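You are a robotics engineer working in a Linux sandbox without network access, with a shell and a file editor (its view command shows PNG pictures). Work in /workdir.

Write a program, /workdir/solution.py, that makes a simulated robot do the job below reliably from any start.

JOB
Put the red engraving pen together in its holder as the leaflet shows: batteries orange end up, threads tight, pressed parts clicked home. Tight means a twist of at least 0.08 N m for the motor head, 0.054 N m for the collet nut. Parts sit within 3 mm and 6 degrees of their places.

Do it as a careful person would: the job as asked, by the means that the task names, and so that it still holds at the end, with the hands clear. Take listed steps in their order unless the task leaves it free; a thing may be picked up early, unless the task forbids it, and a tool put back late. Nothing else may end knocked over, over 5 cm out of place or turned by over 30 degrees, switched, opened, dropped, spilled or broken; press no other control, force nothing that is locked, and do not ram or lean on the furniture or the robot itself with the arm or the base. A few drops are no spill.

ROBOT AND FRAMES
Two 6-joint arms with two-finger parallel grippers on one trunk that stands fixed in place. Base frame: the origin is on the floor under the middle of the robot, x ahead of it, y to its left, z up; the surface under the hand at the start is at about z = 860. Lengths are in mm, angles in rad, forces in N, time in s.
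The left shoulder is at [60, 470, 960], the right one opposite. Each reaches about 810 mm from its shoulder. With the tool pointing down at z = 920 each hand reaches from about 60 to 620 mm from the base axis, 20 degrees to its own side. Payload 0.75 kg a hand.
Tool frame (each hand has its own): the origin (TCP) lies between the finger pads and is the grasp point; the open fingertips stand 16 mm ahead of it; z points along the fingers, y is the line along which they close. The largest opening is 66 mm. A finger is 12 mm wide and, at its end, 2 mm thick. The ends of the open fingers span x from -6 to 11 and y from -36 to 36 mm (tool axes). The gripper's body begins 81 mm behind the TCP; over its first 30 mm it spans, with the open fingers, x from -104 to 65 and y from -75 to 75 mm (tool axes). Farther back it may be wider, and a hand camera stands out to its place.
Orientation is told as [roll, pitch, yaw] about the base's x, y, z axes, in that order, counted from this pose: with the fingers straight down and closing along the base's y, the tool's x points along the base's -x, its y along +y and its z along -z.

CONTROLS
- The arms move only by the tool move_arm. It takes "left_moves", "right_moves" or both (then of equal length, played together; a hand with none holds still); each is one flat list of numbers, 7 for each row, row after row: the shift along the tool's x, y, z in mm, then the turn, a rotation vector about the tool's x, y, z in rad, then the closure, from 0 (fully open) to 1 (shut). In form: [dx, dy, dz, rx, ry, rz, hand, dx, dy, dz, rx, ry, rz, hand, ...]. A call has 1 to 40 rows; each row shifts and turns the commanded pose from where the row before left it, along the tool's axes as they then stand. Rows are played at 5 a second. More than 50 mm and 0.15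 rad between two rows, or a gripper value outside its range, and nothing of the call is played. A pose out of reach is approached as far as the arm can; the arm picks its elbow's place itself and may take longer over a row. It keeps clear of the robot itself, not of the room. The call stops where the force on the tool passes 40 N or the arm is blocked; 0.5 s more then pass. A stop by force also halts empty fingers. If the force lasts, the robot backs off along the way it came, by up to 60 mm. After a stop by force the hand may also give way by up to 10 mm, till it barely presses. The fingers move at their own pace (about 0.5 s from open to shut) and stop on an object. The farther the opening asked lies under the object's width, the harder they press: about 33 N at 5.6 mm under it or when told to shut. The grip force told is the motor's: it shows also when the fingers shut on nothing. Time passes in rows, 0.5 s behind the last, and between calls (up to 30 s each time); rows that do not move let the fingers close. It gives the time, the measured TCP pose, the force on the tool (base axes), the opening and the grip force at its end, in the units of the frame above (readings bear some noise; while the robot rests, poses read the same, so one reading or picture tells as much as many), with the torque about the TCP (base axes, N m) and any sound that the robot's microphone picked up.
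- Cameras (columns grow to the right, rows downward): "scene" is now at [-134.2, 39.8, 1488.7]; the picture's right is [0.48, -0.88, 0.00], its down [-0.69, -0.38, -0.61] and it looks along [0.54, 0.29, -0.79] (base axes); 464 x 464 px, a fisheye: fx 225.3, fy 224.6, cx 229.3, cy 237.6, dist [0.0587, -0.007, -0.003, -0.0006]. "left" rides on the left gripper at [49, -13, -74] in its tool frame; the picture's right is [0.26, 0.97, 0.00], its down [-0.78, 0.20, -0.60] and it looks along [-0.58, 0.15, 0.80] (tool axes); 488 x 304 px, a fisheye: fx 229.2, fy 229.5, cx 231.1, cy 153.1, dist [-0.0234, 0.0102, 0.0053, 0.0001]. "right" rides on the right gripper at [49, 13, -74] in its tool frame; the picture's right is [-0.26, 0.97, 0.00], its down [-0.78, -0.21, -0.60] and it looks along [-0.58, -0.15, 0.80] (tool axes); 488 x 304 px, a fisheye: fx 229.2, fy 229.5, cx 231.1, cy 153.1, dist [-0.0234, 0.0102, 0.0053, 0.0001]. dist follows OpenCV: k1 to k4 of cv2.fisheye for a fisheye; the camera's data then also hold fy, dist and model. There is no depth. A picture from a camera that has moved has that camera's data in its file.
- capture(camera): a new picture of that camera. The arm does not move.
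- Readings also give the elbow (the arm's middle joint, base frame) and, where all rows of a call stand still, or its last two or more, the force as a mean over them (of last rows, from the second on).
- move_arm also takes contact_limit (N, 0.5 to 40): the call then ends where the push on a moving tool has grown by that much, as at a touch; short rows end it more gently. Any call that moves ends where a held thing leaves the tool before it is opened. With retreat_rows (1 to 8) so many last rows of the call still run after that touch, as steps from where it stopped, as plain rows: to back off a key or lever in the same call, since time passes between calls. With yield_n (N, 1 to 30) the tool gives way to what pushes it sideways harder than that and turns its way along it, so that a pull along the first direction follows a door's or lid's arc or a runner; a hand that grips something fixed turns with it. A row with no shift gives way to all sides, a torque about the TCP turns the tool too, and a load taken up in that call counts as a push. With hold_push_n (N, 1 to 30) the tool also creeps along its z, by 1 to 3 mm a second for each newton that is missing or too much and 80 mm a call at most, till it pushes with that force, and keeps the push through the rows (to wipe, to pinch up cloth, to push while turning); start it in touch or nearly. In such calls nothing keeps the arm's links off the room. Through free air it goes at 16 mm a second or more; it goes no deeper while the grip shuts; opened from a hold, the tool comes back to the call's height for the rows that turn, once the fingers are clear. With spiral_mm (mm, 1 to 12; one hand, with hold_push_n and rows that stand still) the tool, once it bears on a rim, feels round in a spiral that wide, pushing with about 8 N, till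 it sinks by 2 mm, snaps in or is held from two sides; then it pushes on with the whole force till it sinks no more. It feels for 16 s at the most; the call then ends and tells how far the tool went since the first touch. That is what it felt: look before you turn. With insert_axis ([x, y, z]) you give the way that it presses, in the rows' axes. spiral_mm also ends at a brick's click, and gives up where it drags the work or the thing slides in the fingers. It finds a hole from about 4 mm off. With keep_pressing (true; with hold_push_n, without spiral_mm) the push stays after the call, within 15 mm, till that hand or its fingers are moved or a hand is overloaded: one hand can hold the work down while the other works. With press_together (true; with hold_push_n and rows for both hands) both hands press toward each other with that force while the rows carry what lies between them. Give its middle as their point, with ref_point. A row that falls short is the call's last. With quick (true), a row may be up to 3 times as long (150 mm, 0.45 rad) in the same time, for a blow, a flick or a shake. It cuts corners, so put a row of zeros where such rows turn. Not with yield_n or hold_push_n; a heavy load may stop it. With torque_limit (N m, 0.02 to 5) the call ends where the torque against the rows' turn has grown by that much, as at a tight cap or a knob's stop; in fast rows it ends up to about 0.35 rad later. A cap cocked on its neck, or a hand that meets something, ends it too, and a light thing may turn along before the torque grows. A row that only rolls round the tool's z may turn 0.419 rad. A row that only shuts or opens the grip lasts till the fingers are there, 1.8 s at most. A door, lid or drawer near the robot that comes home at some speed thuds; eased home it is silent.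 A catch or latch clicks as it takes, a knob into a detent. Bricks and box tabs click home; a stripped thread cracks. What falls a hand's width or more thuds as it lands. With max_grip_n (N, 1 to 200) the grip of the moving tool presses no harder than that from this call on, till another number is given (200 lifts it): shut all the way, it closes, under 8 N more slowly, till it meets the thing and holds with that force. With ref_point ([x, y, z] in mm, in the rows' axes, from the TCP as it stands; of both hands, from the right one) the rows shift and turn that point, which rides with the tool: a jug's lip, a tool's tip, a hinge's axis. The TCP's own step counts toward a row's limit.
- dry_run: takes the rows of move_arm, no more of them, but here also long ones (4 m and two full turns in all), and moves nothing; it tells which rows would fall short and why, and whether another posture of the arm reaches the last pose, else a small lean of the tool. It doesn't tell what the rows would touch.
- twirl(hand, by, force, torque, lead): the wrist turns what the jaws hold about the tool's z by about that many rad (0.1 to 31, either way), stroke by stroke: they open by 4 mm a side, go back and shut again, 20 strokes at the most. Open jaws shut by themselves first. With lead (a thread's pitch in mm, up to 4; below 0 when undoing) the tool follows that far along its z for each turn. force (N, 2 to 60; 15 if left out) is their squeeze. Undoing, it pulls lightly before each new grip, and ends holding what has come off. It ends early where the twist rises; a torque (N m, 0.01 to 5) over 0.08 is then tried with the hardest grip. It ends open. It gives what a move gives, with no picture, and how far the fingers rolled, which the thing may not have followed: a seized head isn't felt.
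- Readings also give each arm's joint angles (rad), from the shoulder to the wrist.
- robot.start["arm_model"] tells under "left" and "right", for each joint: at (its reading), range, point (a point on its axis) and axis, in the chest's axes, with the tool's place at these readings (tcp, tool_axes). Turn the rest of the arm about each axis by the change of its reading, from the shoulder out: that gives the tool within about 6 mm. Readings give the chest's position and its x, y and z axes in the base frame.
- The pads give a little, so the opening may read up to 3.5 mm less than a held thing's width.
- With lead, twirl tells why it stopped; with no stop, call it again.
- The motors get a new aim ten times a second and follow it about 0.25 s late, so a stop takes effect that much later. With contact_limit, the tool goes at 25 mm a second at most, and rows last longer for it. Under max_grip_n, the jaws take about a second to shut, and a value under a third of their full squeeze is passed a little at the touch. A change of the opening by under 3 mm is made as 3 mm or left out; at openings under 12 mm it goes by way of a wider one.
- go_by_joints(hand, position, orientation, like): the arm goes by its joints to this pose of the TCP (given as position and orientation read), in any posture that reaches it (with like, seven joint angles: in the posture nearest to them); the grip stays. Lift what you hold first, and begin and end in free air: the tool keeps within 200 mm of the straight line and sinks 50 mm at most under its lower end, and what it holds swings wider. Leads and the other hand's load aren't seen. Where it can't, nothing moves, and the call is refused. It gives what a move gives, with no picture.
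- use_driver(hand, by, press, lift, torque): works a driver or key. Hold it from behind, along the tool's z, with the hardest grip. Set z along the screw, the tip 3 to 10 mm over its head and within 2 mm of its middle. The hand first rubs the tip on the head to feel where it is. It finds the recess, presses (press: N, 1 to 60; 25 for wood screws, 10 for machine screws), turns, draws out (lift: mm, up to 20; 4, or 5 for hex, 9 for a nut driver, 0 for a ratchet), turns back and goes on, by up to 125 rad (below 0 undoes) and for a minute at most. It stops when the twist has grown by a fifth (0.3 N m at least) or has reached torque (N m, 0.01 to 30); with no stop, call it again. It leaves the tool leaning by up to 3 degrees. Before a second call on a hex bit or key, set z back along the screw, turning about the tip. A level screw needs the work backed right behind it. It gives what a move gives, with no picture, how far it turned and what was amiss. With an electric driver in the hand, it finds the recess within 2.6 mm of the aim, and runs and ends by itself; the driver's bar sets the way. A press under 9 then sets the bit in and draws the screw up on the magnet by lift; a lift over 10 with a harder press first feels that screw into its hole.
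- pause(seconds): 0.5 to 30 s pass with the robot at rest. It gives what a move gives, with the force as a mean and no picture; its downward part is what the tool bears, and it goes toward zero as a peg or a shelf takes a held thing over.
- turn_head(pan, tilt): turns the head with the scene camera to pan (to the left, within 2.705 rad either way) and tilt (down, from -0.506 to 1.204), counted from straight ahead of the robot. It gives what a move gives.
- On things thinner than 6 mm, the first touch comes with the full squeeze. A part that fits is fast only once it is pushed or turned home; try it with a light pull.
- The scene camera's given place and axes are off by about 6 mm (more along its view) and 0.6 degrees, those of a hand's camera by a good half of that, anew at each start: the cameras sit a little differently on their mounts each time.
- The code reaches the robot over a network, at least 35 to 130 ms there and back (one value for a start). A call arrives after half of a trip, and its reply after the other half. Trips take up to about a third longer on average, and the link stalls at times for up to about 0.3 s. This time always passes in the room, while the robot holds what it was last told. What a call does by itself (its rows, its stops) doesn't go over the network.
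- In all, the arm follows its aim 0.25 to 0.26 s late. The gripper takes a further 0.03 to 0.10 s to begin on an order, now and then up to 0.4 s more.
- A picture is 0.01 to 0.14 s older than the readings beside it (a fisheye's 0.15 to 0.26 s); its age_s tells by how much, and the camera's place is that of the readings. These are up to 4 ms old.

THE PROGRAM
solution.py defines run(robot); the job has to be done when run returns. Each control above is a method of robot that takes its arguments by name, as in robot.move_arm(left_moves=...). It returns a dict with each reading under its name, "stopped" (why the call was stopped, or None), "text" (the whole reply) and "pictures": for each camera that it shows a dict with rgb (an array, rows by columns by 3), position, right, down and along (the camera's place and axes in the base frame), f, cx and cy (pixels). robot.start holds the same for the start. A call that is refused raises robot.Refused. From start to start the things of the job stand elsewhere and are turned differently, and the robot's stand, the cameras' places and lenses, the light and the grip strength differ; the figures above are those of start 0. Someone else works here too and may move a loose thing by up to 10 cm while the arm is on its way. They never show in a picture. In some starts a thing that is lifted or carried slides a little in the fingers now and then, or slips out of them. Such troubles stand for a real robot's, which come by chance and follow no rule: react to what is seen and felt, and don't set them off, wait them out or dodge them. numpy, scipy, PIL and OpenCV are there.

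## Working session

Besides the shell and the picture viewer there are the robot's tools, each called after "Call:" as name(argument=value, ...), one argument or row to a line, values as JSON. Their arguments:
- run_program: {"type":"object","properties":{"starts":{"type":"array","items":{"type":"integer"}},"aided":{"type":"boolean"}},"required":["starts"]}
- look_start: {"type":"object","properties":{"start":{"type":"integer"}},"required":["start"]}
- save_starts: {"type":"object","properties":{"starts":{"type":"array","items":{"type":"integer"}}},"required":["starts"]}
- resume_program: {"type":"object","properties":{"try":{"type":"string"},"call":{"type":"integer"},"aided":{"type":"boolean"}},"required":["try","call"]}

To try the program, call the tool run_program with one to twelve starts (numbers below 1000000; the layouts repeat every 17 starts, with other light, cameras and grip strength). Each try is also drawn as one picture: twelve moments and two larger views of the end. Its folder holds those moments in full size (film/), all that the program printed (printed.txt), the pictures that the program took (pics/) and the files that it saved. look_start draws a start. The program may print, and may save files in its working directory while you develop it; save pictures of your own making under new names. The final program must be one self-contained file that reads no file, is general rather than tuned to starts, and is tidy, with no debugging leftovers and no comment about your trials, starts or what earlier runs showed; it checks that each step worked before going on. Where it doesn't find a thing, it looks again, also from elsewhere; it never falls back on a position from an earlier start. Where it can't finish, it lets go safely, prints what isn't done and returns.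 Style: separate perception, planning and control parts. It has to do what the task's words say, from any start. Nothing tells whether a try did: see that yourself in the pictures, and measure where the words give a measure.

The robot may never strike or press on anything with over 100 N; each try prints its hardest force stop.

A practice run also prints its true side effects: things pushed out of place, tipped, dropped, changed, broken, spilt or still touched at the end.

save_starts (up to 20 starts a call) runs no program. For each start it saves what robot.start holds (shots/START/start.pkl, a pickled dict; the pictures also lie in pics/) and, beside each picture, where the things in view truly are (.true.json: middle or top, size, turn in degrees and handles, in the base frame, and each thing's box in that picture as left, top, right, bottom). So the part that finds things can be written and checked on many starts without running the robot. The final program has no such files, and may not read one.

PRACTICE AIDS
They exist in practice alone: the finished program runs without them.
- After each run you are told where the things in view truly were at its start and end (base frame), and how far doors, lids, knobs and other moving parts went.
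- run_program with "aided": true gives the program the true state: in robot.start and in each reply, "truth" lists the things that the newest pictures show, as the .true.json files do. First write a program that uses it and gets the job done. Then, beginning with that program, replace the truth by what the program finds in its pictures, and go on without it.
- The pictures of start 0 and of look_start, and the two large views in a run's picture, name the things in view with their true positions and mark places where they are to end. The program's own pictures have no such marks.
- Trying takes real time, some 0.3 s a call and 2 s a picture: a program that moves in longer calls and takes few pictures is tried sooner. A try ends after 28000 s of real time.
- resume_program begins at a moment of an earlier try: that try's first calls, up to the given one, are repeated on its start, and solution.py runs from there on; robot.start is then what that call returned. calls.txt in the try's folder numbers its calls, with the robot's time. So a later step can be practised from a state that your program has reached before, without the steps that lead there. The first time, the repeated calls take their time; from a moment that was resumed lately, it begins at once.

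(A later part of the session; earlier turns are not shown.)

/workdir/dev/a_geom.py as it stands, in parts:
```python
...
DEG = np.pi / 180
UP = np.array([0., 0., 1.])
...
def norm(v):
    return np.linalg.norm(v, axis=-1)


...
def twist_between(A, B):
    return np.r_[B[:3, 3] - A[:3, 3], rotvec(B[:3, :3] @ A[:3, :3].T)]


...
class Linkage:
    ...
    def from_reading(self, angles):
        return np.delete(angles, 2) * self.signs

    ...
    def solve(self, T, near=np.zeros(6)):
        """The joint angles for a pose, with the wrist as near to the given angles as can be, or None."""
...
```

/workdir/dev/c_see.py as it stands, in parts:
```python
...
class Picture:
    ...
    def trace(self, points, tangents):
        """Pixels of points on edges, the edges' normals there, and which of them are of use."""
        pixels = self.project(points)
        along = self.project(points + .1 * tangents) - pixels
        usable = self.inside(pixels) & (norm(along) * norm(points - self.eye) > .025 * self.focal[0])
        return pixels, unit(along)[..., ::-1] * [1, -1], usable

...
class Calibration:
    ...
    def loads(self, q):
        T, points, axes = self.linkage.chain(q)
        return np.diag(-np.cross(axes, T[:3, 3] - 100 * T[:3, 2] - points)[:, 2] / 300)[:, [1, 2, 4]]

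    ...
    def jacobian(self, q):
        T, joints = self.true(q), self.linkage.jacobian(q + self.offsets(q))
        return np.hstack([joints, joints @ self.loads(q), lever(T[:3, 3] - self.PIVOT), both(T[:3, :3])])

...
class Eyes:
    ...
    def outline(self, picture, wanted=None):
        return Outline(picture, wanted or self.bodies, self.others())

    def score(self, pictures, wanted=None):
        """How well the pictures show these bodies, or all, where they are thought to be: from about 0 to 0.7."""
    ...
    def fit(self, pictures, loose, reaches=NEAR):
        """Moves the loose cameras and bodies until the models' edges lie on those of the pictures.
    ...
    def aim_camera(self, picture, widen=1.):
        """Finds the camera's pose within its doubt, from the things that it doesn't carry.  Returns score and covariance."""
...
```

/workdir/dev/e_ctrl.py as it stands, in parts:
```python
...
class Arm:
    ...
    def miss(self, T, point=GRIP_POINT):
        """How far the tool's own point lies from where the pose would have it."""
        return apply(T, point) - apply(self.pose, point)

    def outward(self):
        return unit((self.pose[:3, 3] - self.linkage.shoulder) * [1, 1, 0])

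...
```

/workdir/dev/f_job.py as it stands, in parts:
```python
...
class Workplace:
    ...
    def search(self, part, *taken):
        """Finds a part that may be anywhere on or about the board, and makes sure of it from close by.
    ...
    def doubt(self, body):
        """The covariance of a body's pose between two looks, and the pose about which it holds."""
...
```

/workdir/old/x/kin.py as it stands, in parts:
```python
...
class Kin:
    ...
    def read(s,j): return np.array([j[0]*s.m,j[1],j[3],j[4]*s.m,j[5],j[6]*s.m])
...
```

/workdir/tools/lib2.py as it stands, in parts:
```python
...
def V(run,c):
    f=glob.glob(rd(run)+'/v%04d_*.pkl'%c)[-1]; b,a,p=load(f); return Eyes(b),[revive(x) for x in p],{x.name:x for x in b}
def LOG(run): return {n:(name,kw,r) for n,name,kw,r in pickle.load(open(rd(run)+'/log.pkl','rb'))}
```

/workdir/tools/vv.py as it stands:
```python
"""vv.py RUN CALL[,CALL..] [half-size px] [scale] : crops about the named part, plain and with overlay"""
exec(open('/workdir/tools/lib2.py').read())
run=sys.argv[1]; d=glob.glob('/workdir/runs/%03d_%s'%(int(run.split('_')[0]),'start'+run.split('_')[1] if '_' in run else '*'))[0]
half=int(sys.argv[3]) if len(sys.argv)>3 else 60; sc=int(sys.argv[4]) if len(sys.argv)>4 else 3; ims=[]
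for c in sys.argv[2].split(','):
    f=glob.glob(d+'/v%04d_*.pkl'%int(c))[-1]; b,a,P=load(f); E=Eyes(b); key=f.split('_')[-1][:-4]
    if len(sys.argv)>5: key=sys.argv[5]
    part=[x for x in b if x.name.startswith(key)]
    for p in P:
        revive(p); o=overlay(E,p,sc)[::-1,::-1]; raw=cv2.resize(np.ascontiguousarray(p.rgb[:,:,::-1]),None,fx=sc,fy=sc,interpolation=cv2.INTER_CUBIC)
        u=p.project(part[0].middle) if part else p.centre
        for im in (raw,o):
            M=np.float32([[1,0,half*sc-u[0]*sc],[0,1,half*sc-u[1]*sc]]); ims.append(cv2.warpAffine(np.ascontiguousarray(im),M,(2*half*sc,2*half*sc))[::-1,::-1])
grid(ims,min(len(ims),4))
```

View /workdir/runs/061_start122/film.png

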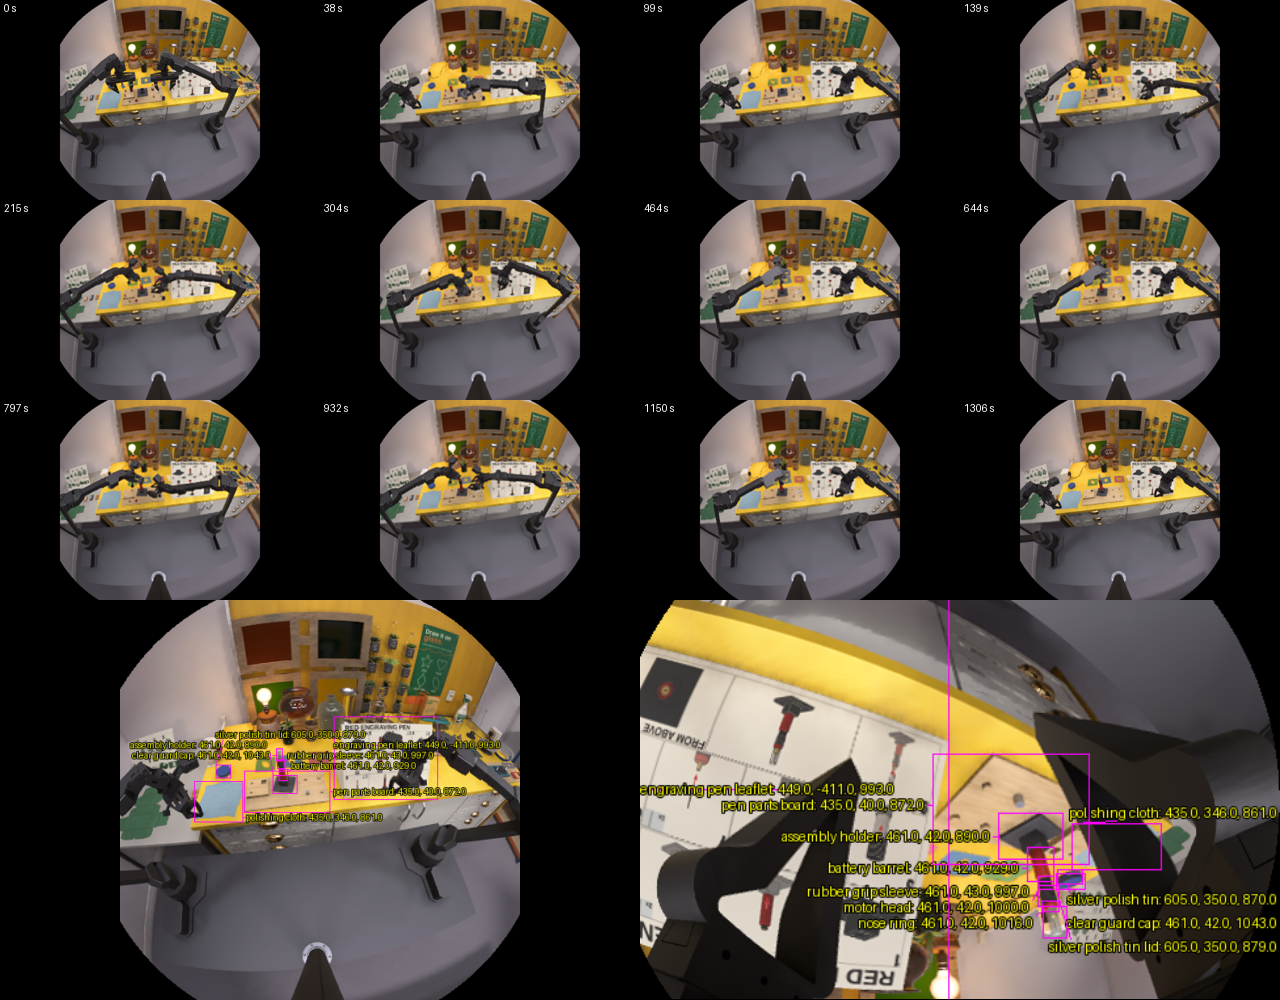

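```bash
cd /workdir && ./pr 61_117 170 | sed -n '/STEP 7/,/STEP 8/p' | head -24 | tail -12; cat > tmp/t52.py <<'E'
exec(open('/workdir/tools/lib2.py').read())
np.set_printoptions(precision=2,suppress=True,linewidth=200)
L=LOG('61_117')
for n in list(range(636,680))+list(range(696,712)):
    name,kw,r=L[n]
    if name=='move_arm' and 'right_moves' in kw: print(n,len(kw['right_moves'])//7,np.delete(r['right_joint angles'],2),np.array(r['right_position']),np.array(r['right_contact_force']).round(0),r['right_grip_width'])
E
OMP_NUM_THREADS=1 python tmp/t52.py; python tools/vv.py 61_115 55,61,119,124,181,186 2>&1 | tail -3
```

```text
603-606 sink [-0.1 0.6 0.6]
607-610 look collet 0.38 l:0.45/0.18[-0.1 -0.1 0.1] r:0.55/0.55[-0.1 0.3 -0.3] mv0.0/0.0 rel[0.8 0.9 71.5] lean0.4
610-615 align [-0.4 -0.2 0.7]
615-619 sink [0.4 0.4 5.4]
619-622 sink [-0.2 0.1 -0.6]
626-626 strokes right t45 h88 75
633-635 look collet 0.62 r:0.59/0.62[-0. 0.4 0.4] mv0.6/0.1 rel[0. 0.1 55.6] lean0.1
636-639 align [-0. -0.5 -2. ]
639-641 sink [-0.1 -0. 0.1]
641-647 stroke 14 F12 T0.07 h55.4 holder[-0.1 0.1] -0.6 miss5.1 bias[-0.1 0.8 3.1] N171 H-64 B-92 H-90
 TROUBLE 650 stroke the hand strays as it turns the collet nut
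652-652 strokes right t45 h88 75
636 7 [ 0.68  0.51  1.09  0.62  1.06 -1.11] [ 455.   -17.5 1038.8] [11.  8.  1.] 27.7
637 9 [ 0.69  0.51  1.09  0.62  1.05 -1.1 ] [ 454.5  -17.1 1038.9] [6. 4. 2.] 27.7
638 9 [ 0.69  0.51  1.08  0.62  1.06 -1.11] [ 452.4  -14.1 1043.5] [7. 6. 2.] 27.7
639 9 [ 0.69  0.51  1.08  0.62  1.06 -1.1 ] [ 453.6  -14.8 1046. ] [ 1. -0. -1.] 27.7
640 2 [ 0.69  0.51  1.09  0.62  1.06 -1.1 ] [ 453.4  -15.2 1042.4] [6. 5. 2.] 27.7
641 2 [ 0.69  0.51  1.1   0.62  1.05 -1.11] [ 453.6  -15.3 1039.9] [6. 4. 2.] 27.7
642 1 [ 0.69  0.51  1.1   0.63  1.05 -1.11] [ 453.5  -15.3 1040. ] [ 1.  1. -0.] 12.5
643 13 [ 1.05  0.5   1.09 -0.65  1.05  0.93] [ 447.8   -9.4 1046. ] [-4. -9. -4.] 12.5
644 1 [ 1.05  0.5   1.09 -0.66  1.05  0.93] [ 448.3   -9.6 1047. ] [-1. -3. -0.] 27.5
645 13 [ 0.68  0.51  1.08  0.63  1.07 -1.11] [ 453.8  -15.9 1044.7] [-8. -5. -2.] 27.5
648 1 [ 0.68  0.51  1.07  0.63  1.07 -1.11] [ 454.2  -15.8 1045.3] [-3. -3.  0.] 13.1
649 13 [ 1.05  0.5   1.09 -0.66  1.04  0.93] [ 448.7   -9.2 1049.3] [-3. -9. -1.] 13.2
650 1 [ 1.05  0.5   1.09 -0.67  1.04  0.94] [ 448.5   -8.7 1048.8] [-2. -3.  0.] 28.2
651 10 [ 1.05  0.5   0.92 -0.62  1.17  0.83] [ 447.6   -9.6 1100.2] [-6. -9. -4.] 28.2
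652 1 [ 1.05  0.51  0.91 -0.61  1.18  0.83] [ 447.    -8.6 1100.3] [ -5. -10.  -4.] 66.0
657 1 [ 0.68  0.53  0.83  0.57  1.25 -0.97] [ 454.2  -17.5 1107.6] [-9. -7. -4.] 28.1
658 6 [ 0.68  0.53  0.93  0.59  1.18 -1.03] [ 455.9  -15.6 1078.1] [4. 4. 3.] 28.1
661 7 [ 0.68  0.53  1.07  0.62  1.07 -1.11] [ 455.5  -16.1 1035.8] [6. 5. 1.] 28.1
662 9 [ 0.68  0.52  1.07  0.63  1.07 -1.11] [ 454.5  -15.4 1038.2] [8. 6. 2.] 28.1
663 9 [ 0.68  0.52  1.07  0.62  1.08 -1.1 ] [ 454.1  -15.7 1041.2] [9. 7. 2.] 28.1
664 9 [ 0.69  0.52  1.06  0.62  1.07 -1.1 ] [ 453.9  -14.2 1044.8] [7. 6. 2.] 28.1
665 9 [ 0.69  0.52  1.07  0.62  1.08 -1.1 ] [ 453.6  -15.4 1042.8] [9. 6. 2.] 28.1
666 2 [ 0.69  0.52  1.07  0.63  1.07 -1.11] [ 454.1  -15.  1042.6] [6. 5. 2.] 28.1
667 2 [ 0.69  0.52  1.07  0.63  1.07 -1.11] [ 453.5  -14.9 1041. ] [5. 3. 1.] 28.1
668 2 [ 0.69  0.52  1.07  0.63  1.08 -1.11] [ 453.1  -15.7 1040.6] [3. 3. 1.] 28.1
669 2 [ 0.69  0.52  1.08  0.63  1.07 -1.11] [ 452.9  -15.9 1039.4] [6. 5. 2.] 28.1
670 1 [ 0.69  0.52  1.08  0.63  1.07 -1.11] [ 452.7  -15.7 1039.7] [-0.  0. -0.] 13.2
671 13 [ 1.05  0.5   1.09 -0.65  1.05  0.93] [ 447.4   -9.7 1046.6] [-4. -9. -4.] 13.1
672 1 [ 1.05  0.5   1.09 -0.66  1.05  0.93] [ 448.    -9.6 1047.4] [-2. -4.  0.] 28.1
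673 13 [ 0.68  0.51  1.07  0.63  1.07 -1.11] [ 454.7  -16.7 1045.5] [-9. -6. -2.] 28.1
676 1 [ 0.68  0.51  1.07  0.64  1.07 -1.12] [ 454.4  -16.1 1045.9] [-7. -5. -0.] 12.4
677 13 [ 1.04  0.5   1.09 -0.65  1.04  0.93] [ 449.1   -9.1 1050.4] [-4. -8. -1.] 12.4
678 1 [ 1.04  0.5   1.09 -0.66  1.04  0.93] [ 449.4   -9.  1050.2] [0. 2. 2.] 28.4
679 10 [ 1.04  0.51  0.91 -0.61  1.18  0.83] [ 448.8  -10.3 1100.6] [-4. -9. -3.] 28.4
696 3 [ 0.69  0.52  1.06  0.62  1.08 -1.1 ] [ 454.1  -15.4 1043.4] [-1.  0. -4.] 28.1
697 2 [ 0.69  0.52  1.06  0.62  1.08 -1.1 ] [ 454.3  -15.3 1043.8] [7. 5. 1.] 28.1
698 2 [ 0.69  0.52  1.08  0.62  1.07 -1.1 ] [ 454.6  -16.3 1039.4] [ 2.  2. -1.] 28.1
699 1 [ 0.69  0.52  1.08  0.62  1.08 -1.1 ] [ 453.6  -17.  1039.6] [2. 1. 0.] 13.3
700 13 [ 1.04  0.51  1.1  -0.65  1.04  0.93] [ 449.5   -9.2 1043.5] [-5. -8. -0.] 13.2
701 1 [ 1.04  0.51  1.1  -0.66  1.04  0.94] [ 450.1   -9.1 1042.4] [-3. -6. -1.] 28.2
702 13 [ 0.68  0.53  1.07  0.63  1.07 -1.11] [ 455.9  -16.4 1036.1] [-7. -6. -2.] 28.2
705 1 [ 0.68  0.53  1.07  0.64  1.07 -1.12] [ 456.2  -15.9 1036.6] [-6. -4.  0.] 13.2
706 13 [ 1.04  0.51  1.1  -0.66  1.04  0.93] [ 448.7   -9.3 1040.9] [-4. -9. -0.] 13.1
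707 1 [ 1.04  0.51  1.1  -0.66  1.04  0.93] [ 448.8   -9.3 1040.5] [-5. -8. -3.] 28.1
708 13 [ 0.68  0.52  1.08  0.63  1.06 -1.11] [ 455.6  -16.4 1037.1] [-8. -6. -2.] 28.1
711 1 [ 0.68  0.53  1.07  0.63  1.07 -1.12] [ 455.7  -15.6 1037.4] [-3. -3.  1.] 12.7
```

```bash
cd /workdir && cat > tmp/t53.py <<'E'
import re,glob,numpy as np
np.set_printoptions(precision=1,suppress=True,linewidth=200)
rows=[]
for f in sorted(glob.glob('runs/05[78]_*/printed.txt')+glob.glob('runs/06[1-9]_*/printed.txt')):
    seq=[]
    for l in open(f).read().split('\n')+['strokes ']:
        if ' strokes ' in l or l=='strokes ':
            if len(seq)>8: s=np.array(seq); rows.append(np.r_[s[0],s[-5:].mean(0),s[:,0].max()])
            seq=[]
        m=re.search(r'stroke \d+ .*miss([\d.]+) bias\[(.*?)\]',l)
        if m: seq.append([float(m[1])]+[float(x) for x in m[2].split()])
R=np.array(rows); print(len(R))
for k,n in zip((1,2,3),'xyz'): print(n,'first sd %.2f mean %.2f'%(R[:,k].std(),R[:,k].mean()),'final sd %.2f mean %.2f'%(R[:,4+k].std(),R[:,4+k].mean()),'diff rms %.2f'%np.sqrt(((R[:,k]-R[:,4+k])**2).mean()),'corr %.2f'%np.corrcoef(R[:,k],R[:,4+k])[0,1])
print('max miss',np.sort(R[:,-1]))
E
python tmp/t53.py
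```

```text
64
x first sd 0.42 mean 0.23 final sd 1.13 mean 0.34 diff rms 1.13 corr 0.18
y first sd 0.43 mean -0.05 final sd 1.14 mean -0.11 diff rms 1.11 corr 0.25
z first sd 0.89 mean 0.12 final sd 1.54 mean 0.66 diff rms 1.54 corr 0.40
max miss [1.2 1.3 1.5 1.5 1.5 1.6 1.7 1.7 1.7 1.7 1.8 1.8 1.9 1.9 1.9 2.  2.  2.  2.  2.  2.  2.1 2.1 2.1 2.1 2.1 2.2 2.2 2.2 2.2 2.3 2.3 2.3 2.3 2.3 2.3 2.3 2.3 2.4 2.4 2.4 2.4 2.5 2.5 2.5 2.6 2.6 2.8 2.8
 2.8 2.9 2.9 3.  3.  3.1 3.2 3.2 3.4 3.4 3.4 3.5 4.7 5.1 7.4]
```

View /workdir/tmp/a.png

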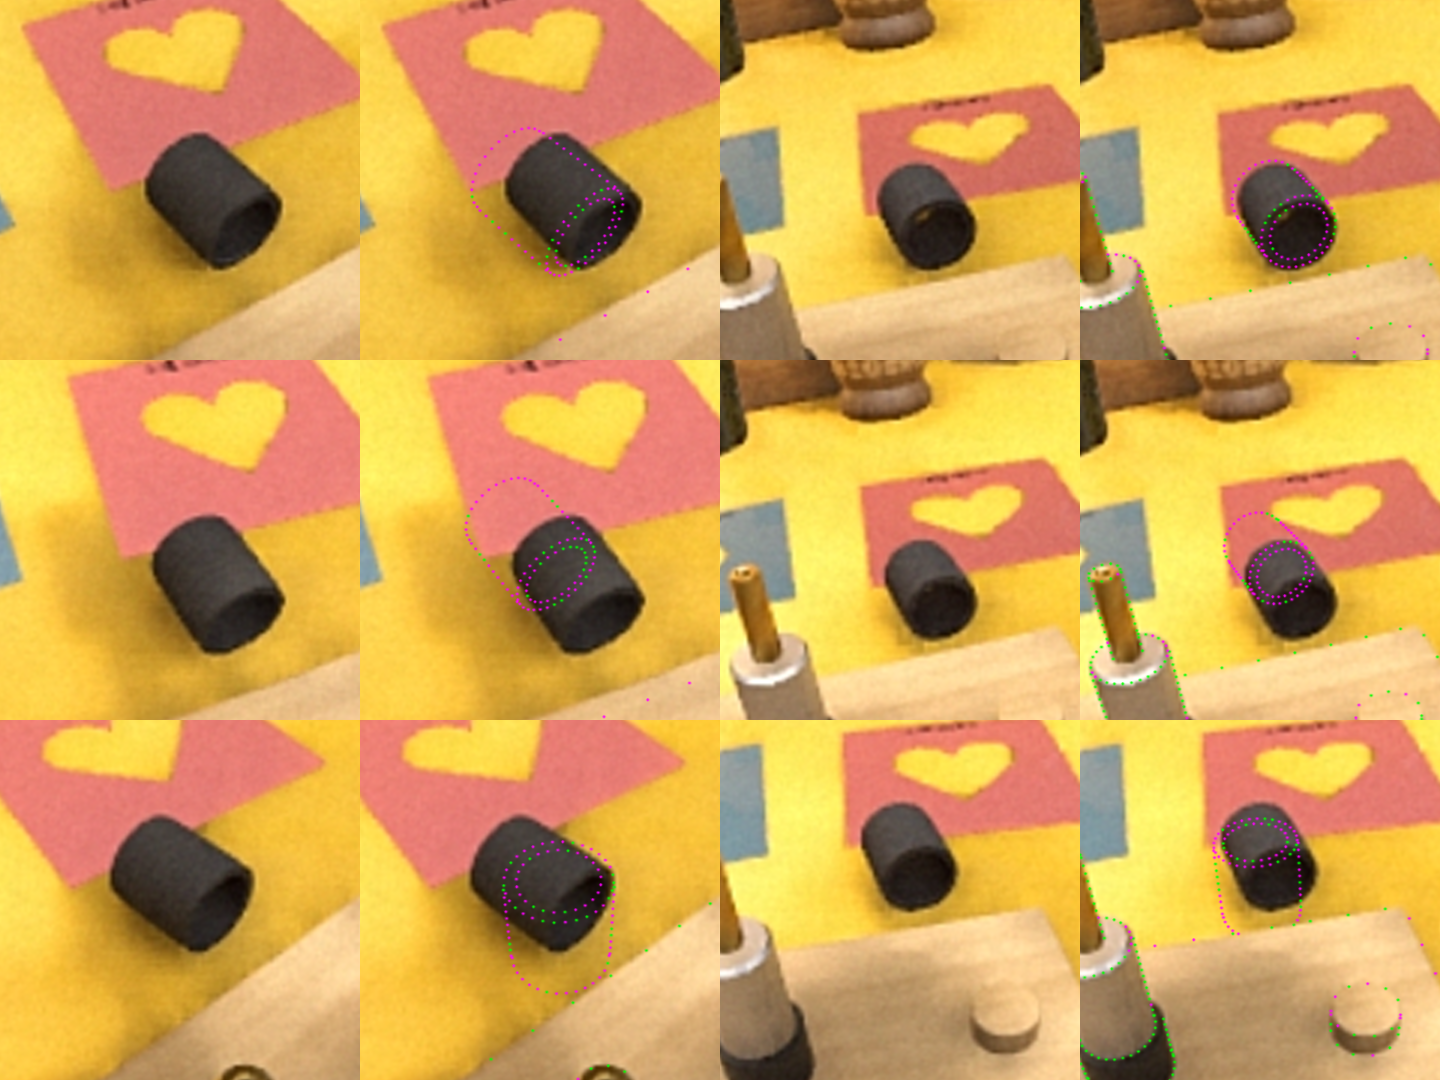

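```bash
cd /workdir && cat > tmp/t54.py <<'E'
exec(open('/workdir/tools/lib2.py').read())
import re
np.set_printoptions(precision=1,suppress=True,linewidth=200)
for f in sorted(glob.glob('runs/05[78]_*/printed.txt')+glob.glob('runs/06[1-9]_*/printed.txt')):
    run=f.split('/')[1]; run=run[1:3]+'_'+run.split('start')[1]
    for l in open(f):
        m=re.match(r'\d+-(\d+) glance (\w) unlocked (\S+)',l)
        if m:
            E,(p,),B=V(run,int(m[1])); prior=p.base; p.arm.latest=None
            s='%s %s %s n%d sd%.1f'%(run,m[1],m[3],len(E.outline(p).points),np.trace(p.doubt[:3,:3])**.5)
            for w in (1,2,3):
                p.base=prior; sc,cov=E.aim_camera(p,w); t=twist_between(prior,p.base); s+=' | %.2f %s %.1f'%(sc,t[:3],norm(t[3:])/DEG)
            print(s,flush=True)
E
OMP_NUM_THREADS=1 python tmp/t54.py
```

```text
57_89 26 0.13 n403 sd2.7 | 0.32 [-5.1  1.   1.2] 1.3 | 0.33 [-7.7  1.7 -2.5] 0.9 | 0.65 [-11.5   2.4   1.2] 0.9
57_89 33 0.14 n535 sd2.3 | 0.30 [ 0.7 -0.8 -2. ] 1.4 | 0.31 [ 0.9 -0.5 -1.8] 1.5 | 0.31 [ 1.  -0.2 -1.9] 1.5
57_89 42 0.02 n517 sd2.2 | 0.25 [-6.2 -3.9 -0.4] 1.0 | 0.60 [-8.1 -4.7 -1.8] 1.4 | 0.60 [-8.1 -4.7 -1.8] 1.4
57_89 185 0.11 n739 sd1.8 | 0.20 [-5.8 -0.9 -1.3] 1.5 | 0.34 [-8.7  0.3 -1. ] 1.1 | 0.40 [-10.1   0.7  -2. ] 0.7
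58_101 43 0.10 n941 sd3.2 | 0.30 [-0.7  0.8 -1.6] 1.9 | 0.30 [-0.7  0.9 -1.6] 1.9 | 0.30 [-1.7  1.1 -2.7] 2.2
58_101 45 0.18 n352 sd3.6 | 0.13 [-1.2 -6.   2.8] 0.9 | 0.26 [ 1.5 -4.9 -2.9] 2.1 | 0.24 [-2.4 -4.1 -3.2] 2.4
58_101 56 0.09 n479 sd1.8 | 0.17 [ 1.   3.1 -4.7] 2.0 | 0.33 [ 0.3  7.6 -4. ] 1.2 | 0.49 [-0.2  9.5 -3. ] 1.0
58_101 73 0.04 n213 sd2.0 | 0.18 [-1.1  0.4 -2.2] 0.7 | 0.18 [-1.5  0.9 -1.8] 0.6 | 0.18 [-1.   0.4 -2.2] 0.6
58_106 34 0.11 n628 sd2.2 | 0.30 [-1.3 -1.1 -1.7] 1.1 | 0.30 [-1.6 -1.2 -1.7] 1.0 | 0.29 [-0.  -1.4 -2.8] 0.9
58_106 39 0.13 n829 sd3.1 | 0.28 [-0.1 -0.9  1. ] 1.1 | 0.28 [-0.1 -1.2  1.2] 1.2 | 0.28 [-0.2 -1.7  0.7] 1.2
58_110 38 0.22 n423 sd2.1 | 0.30 [-0.3 -0.3  0. ] 0.3 | 0.30 [-0.3 -1.6  0.8] 0.3 | 0.30 [-0.3 -0.4  0.2] 0.3
58_111 40 0.05 n527 sd1.7 | 0.17 [-4.3 -4.4 -3.5] 0.7 | 0.15 [-5.1 -4.2 -2.5] 1.0 | 0.45 [-3.2 -4.5 -2.7] 2.6
61_115 55 0.03 n214 sd3.7 | 0.29 [-2.3  8.8  7.7] 1.0 | 0.31 [-2.4  9.1  7.9] 1.4 | 0.46 [-7.2 10.8 11.5] 0.9
61_115 90 0.09 n213 sd2.1 | 0.22 [1.4 0.4 2.4] 0.5 | 0.23 [1.6 0.7 2.2] 0.5 | 0.24 [1.8 1.  2.1] 0.6
61_115 119 0.09 n233 sd2.4 | 0.25 [-4.4  2.3 -0.9] 1.2 | 0.40 [-4.8  3.4 -1.1] 1.0 | 0.40 [-4.8  3.4 -1. ] 1.0
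61_115 145 0.04 n347 sd2.1 | 0.30 [ 2.1 -0.2 -0.3] 1.2 | 0.27 [-1.3 -3.6 -1.8] 1.2 | 0.29 [1.6 2.8 1.1] 1.5
61_115 157 0.03 n128 sd2.4 | 0.03 [ 0.   0.2 -0. ] 0.1 | 0.01 [ 6.3 -2.6  2.1] 0.8 | 0.01 [ 7.3 -5.4  5. ] 0.8
61_115 160 0.04 n175 sd2.9 | 0.33 [-1.1 -3.1  0.2] 0.2 | 0.32 [-0.6 -3.6  0.2] 0.5 | 0.33 [-1.1 -3.1  0.1] 0.2
61_118 15 0.03 n327 sd2.3 | 0.28 [-3.4 -2.8  2.2] 2.2 | 0.56 [-6.8 -2.5  3. ] 0.7 | 0.56 [-6.8 -2.5  3. ] 0.7
```

```bash
cd /workdir && for r in 57_89 58_101 58_111 61_118; do echo $r; ./pr $r 110 | sed -n '1,/STEP 0/p' | head -24; done; ./pr 57_89 110 | grep -B3 -A3 -- '-185 '
```

```text
57_89
0-0 find_furniture [330.7 -49.5] [334. -456.6] cpu8
1-3 glance l ok 0.57 d270 t13 h-67 cpu3
3-5 glance l ok 0.52 d259 t25 h-91
5-7 glance l ok 0.62 d224 t25 h-34
7-9 glance l ok 0.56 d266 t25 h-67
9-11 glance l ok 0.57 d226 t25 h-86
12-14 glance r ok 0.60 d263 t17 h41 cpu3
14-16 glance r ok 0.61 d218 t35 h26
16-18 glance r ok 0.61 d216 t5 h74
18-21 glance r ok 0.56 d259 t5 h37
21-23 glance r ok 0.57 d222 t24 h14
23-23 find sleeve 0.34 edge 0.35 rel[118.1 -137. 14. ] t0 h-131 cpu11
23-26 glance r unlocked 0.13 d221 t15 h-14
26-28 glance r ok 0.54 d261 t35 h-4
28-28 find sleeve 0.51 edge 0.59 rel[127.6 -140.4 11.7] t2 h-21
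28-28 find cap 0.21 edge 0.22 rel[-129.3 -175.5 10. ] t90 h-36 cpu17
28-31 glance r ok 0.41 d163 t5 h9
31-33 glance r unlocked 0.14 d164 t5 h97
33-33 find cap 0.22 edge 0.24 rel[-131.6 -173.3 12.3] t92 h146
33-36 glance l ok 0.43 d225 t25 h-60
36-39 glance r ok 0.41 d169 t5 h80
39-39 orient 0.45 -0.00 0.19 -0.00 h-33 t90
== STEP 0 barrel call 39 t=99 real 243
58_101
0-0 find_furniture [393.6 -15. ] [398.5 -433.7] cpu8
1-3 glance l ok 0.61 d261 t15 h-53 cpu3
3-5 glance l ok 0.56 d222 t25 h-73
5-7 glance l ok 0.60 d221 t25 h-27
7-9 glance l ok 0.61 d268 t16 h-60
9-11 glance l ok 0.60 d228 t25 h-91
12-14 glance r ok 0.63 d262 t15 h56 cpu3
14-16 glance r ok 0.62 d220 t35 h24
16-18 glance r ok 0.64 d217 t6 h71
18-21 glance r ok 0.56 d258 t5 h47
21-23 glance r ok 0.56 d222 t25 h11
23-23 find sleeve 0.28 edge 0.24 rel[-117. -177.8 12.9] t90 h-168 cpu10
23-25 glance r ok 0.51 d163 t6 h8
25-27 glance r ok 0.52 d162 t4 h110
27-27 find sleeve 0.44 edge 0.63 rel[-116.9 -177.8 12.8] t90 h-165
27-27 find cap 0.22 edge 0.21 rel[-84.7 -130.2 19. ] t90 h96 cpu16
27-29 glance r ok 0.41 d168 t15 h13
29-31 glance r ok 0.46 d163 t15 h63
31-31 find cap 0.00 edge 0.18 rel[-84.7 -130.2 19. ] t90 h96
31-34 glance l ok 0.58 d267 t15 h-64
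34-36 glance l ok 0.57 d225 t26 h-46
36-39 glance r ok 0.58 d267 t5 h31
39-41 glance r ok 0.58 d219 t25 h11
41-41 find cap 0.13 edge 0.25 rel[-78.1 217.3 10. ] t90 h-12 cpu21
58_111
0-0 find_furniture [401.4 -55.2] [399.7 -517.9] cpu5
1-3 glance l ok 0.52 d254 t15 h-46
3-5 glance l ok 0.47 d217 t24 h-75
5-7 glance l ok 0.51 d222 t25 h-28
7-9 glance l ok 0.51 d266 t26 h-62
9-11 glance l ok 0.48 d263 t26 h-93
12-14 glance r ok 0.59 d253 t13 h52 cpu3
14-16 glance r ok 0.60 d218 t35 h20
16-19 glance r ok 0.59 d218 t15 h76
19-22 glance r ok 0.57 d259 t5 h42
22-24 glance r ok 0.56 d222 t25 h7
24-24 find sleeve 0.34 edge 0.37 rel[-30.9 -199.9 12.9] t90 h-84 cpu11
24-26 glance r ok 0.47 d193 t16 h-4
26-28 glance r ok 0.52 d217 t15 h33
28-28 find sleeve 0.56 edge 0.66 rel[-30.6 -200.2 12.7] t90 h-89
28-28 find cap 0.27 edge 0.18 rel[-78.1 -147.2 19. ] t90 h0 cpu11
28-30 glance r ok 0.45 d167 t15 h8
30-32 glance r ok 0.46 d188 t14 h56
32-32 find cap 0.28 edge 0.28 rel[-77.8 -146.6 18.3] t89 h-2
32-35 glance l ok 0.38 d196 t25 h-59
35-38 glance r ok 0.46 d167 t5 h-19
38-38 orient 1.00 0.54 0.78 1.00 h-1 t89
== STEP 0 barrel call 38 t=87 real 306
61_118
0-0 find_furniture [399. -5.6] [404.3 -426.9] cpu9
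1-3 glance l ok 0.61 d260 t15 h-51
3-5 glance l ok 0.54 d222 t26 h-72
5-9 glance l ok 0.58 d222 t25 h-27
9-11 glance l ok 0.57 d267 t16 h-60
11-15 glance l unlocked 0.03 d225 t25 h-101
16-18 glance r ok 0.59 d258 t15 h56
18-22 glance r ok 0.60 d220 t35 h24
22-28 glance r ok 0.58 d219 t15 h78
28-33 glance r ok 0.54 d259 t5 h48
33-38 glance r ok 0.56 d222 t25 h12
38-38 find sleeve 0.24 edge 0.23 rel[-117.7 -177.3 12.9] t90 h-168 cpu8
38-40 glance r ok 0.50 d164 t6 h11
40-43 glance r ok 0.48 d163 t4 h107
43-43 find sleeve 0.43 edge 0.62 rel[-117.5 -177.5 12.8] t90 h-165
43-43 find cap 0.24 edge 0.20 rel[-85.2 -129.9 19. ] t90 h96 cpu11
43-49 glance r ok 0.40 d167 t15 h12
49-54 glance r ok 0.45 d163 t14 h63
54-54 find cap 0.28 edge 0.28 rel[-84.9 -129.8 18.5] t91 h89
54-57 glance l ok 0.46 d200 t25 h-88
57-59 glance r ok 0.38 d222 t25 h83
59-59 orient -0.00 0.44 0.21 0.55 h90 t91
== STEP 0 barrel call 59 t=101 real 274
175-178 glance r ok 0.56 d198 t15 h8
178-180 glance r ok 0.43 d254 t14 h33
180-182 glance r ok 0.49 d168 t14 h16
182-185 glance r unlocked 0.11 d167 t5 h78
175-185 take_stock STOCK missed ['motor head', 'burr'] faint ['holder', 'motor head', 'burr'] cpu5
185-185 grasp right t45 h-0 part-tilt 45
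189-191 look motor 0.68 r:0.61/0.68[0.7 0.6 -2.5] mv1.5/0.4
192-193 align [0.4 -0.2 0.1]
193-194 sink [0.7 0.1 -0.2]
```

```bash
cd /workdir && cat > tmp/t55.py <<'E'
exec(open('/workdir/tools/lib2.py').read())
np.set_printoptions(precision=2,suppress=True,linewidth=200)
for run,c in (('57_89',26),('57_89',42),('57_89',185),('58_101',56),('58_111',40),('61_115',55),('61_115',119),('61_118',15)):
    E,(p,),B=V(run,c); prior=p.base; a=p.arm; a.latest=None; L=LOG(run)
    sc,cov=E.aim_camera(p,3); p0=p.base
    cov=E.fit([p],{p:(p.doubt*100,prior)},E.FAR); sc2=E.score([p])
    t=twist_between(prior,p.base); o=a.outward()
    qs=[a.linkage.from_reading(L[n][2][a.side+'_joint angles']) for n in range(c-6,c) if n in L and a.side+'_joint angles' in L[n][2]]
    print(run,c,'%.2f %.2f'%(sc,sc2),'rad/tan/z',np.array([t[:3]@o,t[:3]@np.cross(UP,o),t[2]]),'dq mrad',(np.linalg.solve(a.linkage.jacobian(a.q),t)*1e3).round(0),'\n    q',a.q,'last',qs[-1]-qs[-2],'loads',a.calibration.loads(a.q).sum(1))
E
OMP_NUM_THREADS=1 python tmp/t55.py
```

```text
57_89 26 0.65 0.65 rad/tan/z [-6.22 10.43  1.25] dq mrad [ 30. -25.  33. -13. -13.  25.] 
    q [ 0.89  0.21  1.66 -0.18  1.18  1.29] last [-0.25  0.18 -0.24  0.02  0.01 -0.25] loads [0.   1.39 0.98 0.   0.03 0.  ]
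57_89 42 0.60 0.60 rad/tan/z [-8.19  4.85 -1.88] dq mrad [ 16. -23.  44. -16. -20.   2.] 
    q [ 1.1   0.31  1.64 -0.15  1.04  0.98] last [-0.    0.26 -0.23 -0.01 -0.02  0.  ] loads [0.   1.47 0.98 0.   0.05 0.  ]
57_89 185 0.40 0.40 rad/tan/z [-6.12  8.75 -2.97] dq mrad [ 19. -20.  36.  11. -23.   8.] 
    q [ 0.82 -0.02  2.03  0.15  1.08 -0.64] last [-0.31  0.18 -0.2   0.02  0.03 -0.31] loads [0.   1.1  0.93 0.   0.02 0.  ]
58_101 56 0.49 0.49 rad/tan/z [ 7.02  6.62 -3.09] dq mrad [ 18.  30. -40. -22.   5.  23.] 
    q [ 0.94  0.72  0.9  -0.22  1.35  0.75] last [-0.39 -0.1   0.15  0.11  0.08 -0.02] loads [0.   1.86 1.06 0.   0.06 0.  ]
58_111 40 0.45 0.46 rad/tan/z [-5.32  0.38 -1.76] dq mrad [-3. -2.  5. 19. 17. 31.] 
    q [ 1.11  0.07  1.96 -0.28  0.93  1.12] last [ 0.06  0.06 -0.03 -0.15 -0.14 -0.22] loads [0.   1.23 0.96 0.   0.05 0.  ]
61_115 55 0.46 0.48 rad/tan/z [ 1.46 13.19 12.05] dq mrad [ 35.  -9. -28. -15.  34.  23.] 
    q [ 0.75  0.36  1.5  -0.08  1.21  1.08] last [-0.05  0.08  0.02  0.   -0.1  -0.03] loads [0.   1.52 0.98 0.   0.02 0.  ]
61_115 119 0.40 0.41 rad/tan/z [-1.36  5.69 -0.94] dq mrad [12.  5. -5.  1. 14. -0.] 
    q [ 0.72  0.35  1.5  -0.06  1.23  0.89] last [-0.05  0.08 -0.03  0.   -0.05 -0.05] loads [0.   1.51 0.98 0.   0.02 0.  ]
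61_118 15 0.56 0.56 rad/tan/z [-1.68 -7.06  3.13] dq mrad [-12.  -2. -10.   6.  16.  -9.] 
    q [-0.9   0.81  0.77 -0.35  1.29  0.94] last [ 0.07  0.04 -0.03 -0.1  -0.02  0.26] loads [0.   1.95 1.09 0.   0.09 0.  ]
```

```bash
cd /workdir && ./pr 61_122 150 | sed -n '/STEP 4/,/STEP 5/p' | head -40; ./pr 61_122 150 | sed -n '/STEP 2/,/STOCK/p' | head -30
```

```text
== STEP 4 sleeve call 438 t=646 real 955
438-438 grasp left t45 h-70 part-tilt 45
444-446 look sleeve 0.62 l:0.39/0.62[0.5 -2.1 -1.4] mv0.7/0.6
447-449 align [-0.1 -0.5 -0.3]
449-450 sink [0.3 -0.4 1.5]
450-452 set_width width 19.4
452-454 look sleeve 0.39 l:0.34/0.39[0.2 0.2 0. ] mv0.9/0.4
 ![455 move_arm] stopped in row 10 (left hand): the held thing left the tool; the commanded pose is now the measured one
 TROUBLE 455 take a move of the left arm went wrong (stopped in row 10 (left hand): the held thing left the tool; the commanded pose is now the measur
458-461 glance l ok 0.46 d250 t14 h-59
461-463 glance l ok 0.42 d228 t24 h-27
463-466 glance r ok 0.35 d265 t5 h44
466-469 glance r ok 0.33 d222 t25 h15
469-469 find sleeve 0.23 edge 0.20 rel[-75.7 -169.7 23. ] t0 h-138 cpu5
469-471 glance r ok 0.38 d168 t16 h11
471-475 glance r ok 0.34 d187 t14 h80
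475-475 find sleeve 0.52 edge 0.61 rel[-75.9 -169.6 23.1] t0 h37
475-475 grasp right t45 h-0 part-tilt 45
485-487 look sleeve 0.64 r:0.43/0.64[1. 3. 0.3] mv0.8/0.3
 TROUBLE 487 approach something seems to have been moved
489-494 glance r ok 0.42 d168 t16 h10
494-498 glance r ok 0.34 d168 t5 h85
489-498 take_stock STOCK missed ['burr'] faint ['burr']
498-498 grasp left t45 h-30 part-tilt 45
505-507 look sleeve 0.65 l:0.49/0.65[0.1 -0.6 -0.5] mv0.5/0.2
508-508 align [-0.2 0.4 0.7]
508-510 sink [0.3 -0.3 1.3]
510-512 set_width width 19.8
512-514 look sleeve 0.38 l:0.42/0.38[-0.5 -0.4 -0.3] mv2.7/8.0
515-515 seating t53 h-30
522-525 look sleeve 0.42 l:0.49/0.39[0.3 1.1 0. ] r:0.46/0.45[-1.3 -0.2 0.6] mv2.0/5.7 rel[0.5 1.8 88.4] lean5.7
526-529 look sleeve 0.39 l:0.50/0.31[-0.3 0.2 -0.2] r:0.45/0.51[0.1 0. 0. ] mv0.9/2.5 rel[1.2 -0.6 52.4] lean2.4
529-533 align [-0.4 -0.1 0.1]
533-537 sink [0.7 -0.3 3.3]
537-544 sink [0.5 0.7 -0.5]
548-551 look sleeve 0.65 l:0.64/0.68[0.9 0. 0.2] r:0.49/0.58[-0.1 0.1 -0. ] mv0.3/0.2 rel[-0.1 -0.2 15.7] lean0.2
 TRUE rubber gr [460.0, 42.0] y121 t0 z[983.0, 1011.0]; assembly [460.0, 42.0] y-99 t0 z[869.0, 911.0];
== STEP 5 nose ring call 551 t=793 real 1130
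== STEP 2 second battery call 179 t=249 real 476
179-187 glance r ok 0.45 d193 t5 h16
187-194 glance r ok 0.38 d256 t15 h55
194-197 glance l ok 0.56 d265 t15 h-57
197-199 glance l ok 0.58 d224 t25 h-28
199-202 glance r ok 0.47 d266 t5 h45
202-205 glance r ok 0.55 d222 t25 h16
205-205 find cap 0.21 edge 0.17 rel[1.9 -137.5 19. ] t90 h-84 cpu7
205-210 glance r ok 0.46 d192 t6 h4
210-216 glance r ok 0.41 d298 t15 h75
216-216 find cap 0.24 edge 0.22 rel[4.1 -138.2 18.2] t88 h-84
216-221 glance l ok 0.46 d197 t25 h-56
221-231 glance r ok 0.42 d225 t26 h35
231-231 orient -0.00 1.00 0.26 0.00 h-84 t88
179-231 take_stock STOCK missed ['cap'] faint [] cpu19
```

```bash
cd /workdir && cat > tmp/t56.py <<'E'
exec(open('/workdir/tools/lib2.py').read())
np.set_printoptions(precision=1,suppress=True,linewidth=200)
L=LOG('61_122')
for n in list(range(446,462))+list(range(509,526)):
    name,kw,r=L[n]; t=[x for x in r.get('truth',[]) if 'sleeve' in x['name']]
    print(n,name,r.get('clock'),r.get('left_position'),r.get('left_grip_width'),r.get('left_grip_force'),t and (t[0]['centre'],t[0]['tilt']),r.get('heard'))
E
OMP_NUM_THREADS=1 python tmp/t56.py; python tools/vv.py 61_122 446,454,507,514,525,529 2>&1 | tail -3; grep -l "left the tool" runs/*/printed.txt
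```

```text
446 capture None None None None ([357.0, -128.0, 883.0], 0) None
447 move_arm 658.5 [363.8, -117.0, 903.7] 39.5 0.1 ([357.0, -128.0, 883.0], 0) None
448 move_arm 660.9 [365.4, -115.2, 901.7] 39.5 0.1 ([357.0, -128.0, 883.0], 0) None
449 move_arm 663.2 [364.6, -116.0, 902.5] 39.5 0.1 ([357.0, -128.0, 883.0], 0) None
450 move_arm 664.2 [364.3, -116.1, 896.8] 39.5 0.1 ([357.0, -128.0, 883.0], 0) None
451 move_arm 666.4 [364.2, -116.7, 895.3] 19.4 3.8 ([357.0, -129.0, 883.0], 0) None
452 move_arm 667.2 [364.2, -116.7, 895.3] 19.4 3.5 ([357.0, -129.0, 883.0], 0) None
453 pause 668.3 [364.2, -116.8, 895.3] 19.4 3.4 ([357.0, -129.0, 883.0], 0) None
454 capture None None None None ([357.0, -129.0, 883.0], 0) None
455 move_arm 672.1 [364.0, -117.7, 933.8] 0.0 17.7 ([357.0, -129.0, 883.0], 0) None
456 move_arm 672.9 [364.0, -117.7, 933.7] 0.0 17.9 ([357.0, -129.0, 883.0], 0) None
457 move_arm 673.8 [363.7, -118.1, 934.0] 40.0 0.1 ([357.0, -129.0, 883.0], 0) None
458 move_arm 674.8 [364.7, -117.2, 933.6] 65.9 0.0 ([357.0, -129.0, 883.0], 0) None
459 go_by_joints 676.4 [347.8, -72.9, 938.6] 65.9 0.0 ([357.0, -129.0, 883.0], 0) None
460 go_by_joints 677.6 [339.0, -11.8, 967.8] 65.9 0.1 ([357.0, -129.0, 883.0], 0) None
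461 capture None None None None ([357.0, -129.0, 883.0], 0) None
509 move_arm 741.7 [361.5, -117.3, 891.9] 40.0 0.1 ([357.0, -129.0, 883.0], 0) None
510 move_arm 742.7 [361.1, -116.6, 889.7] 40.0 0.1 ([357.0, -129.0, 883.0], 0) None
511 move_arm 744.9 [361.5, -115.5, 887.0] 19.8 3.7 ([358.0, -128.0, 883.0], 0) None
512 move_arm 745.7 [361.5, -115.5, 887.0] 19.8 3.8 ([358.0, -128.0, 883.0], 0) None
513 pause 746.8 [361.5, -115.6, 887.0] 19.8 3.6 ([358.0, -128.0, 883.0], 0) None
514 capture None None None None ([358.0, -128.0, 883.0], 0) None
515 move_arm 749.9 [360.8, -116.1, 934.2] 19.8 3.8 ([358.0, -128.0, 930.0], 0) None
516 go_by_joints 751.7 [427.7, -40.3, 1024.2] 19.8 3.5 ([427.0, -52.0, 1020.0], 2) None
517 go_by_joints 752.6 [447.4, 3.9, 1069.2] 19.8 2.9 ([448.0, -8.0, 1065.0], 5) None
518 go_by_joints 753.5 [461.8, 52.8, 1111.0] 19.8 3.8 ([463.0, 42.0, 1106.0], 7) None
519 go_by_joints 754.5 [460.8, 54.7, 1073.8] 19.8 3.3 ([461.0, 42.0, 1069.0], 8) None
520 go_by_joints 757.1 [460.5, 54.6, 1073.6] 19.8 3.6 ([461.0, 42.0, 1069.0], 8) None
521 go_by_joints 758.3 [460.4, 54.6, 1073.7] 19.8 3.3 ([461.0, 42.0, 1069.0], 8) None
522 go_by_joints 759.6 [460.3, 54.7, 1073.8] 19.8 2.9 ([461.0, 42.0, 1069.0], 8) None
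523 pause 760.6 [460.3, 54.7, 1073.9] 19.8 3.5 ([460.0, 42.0, 1069.0], 8) None
524 capture None None None None ([460.0, 42.0, 1069.0], 8) None
525 capture None None None None ([460.0, 42.0, 1069.0], 8) None
runs/023_start13/printed.txt
runs/048_start38/printed.txt
runs/052_start60/printed.txt
runs/055_start84/printed.txt
runs/057_start92/printed.txt
runs/061_start122/printed.txt
```

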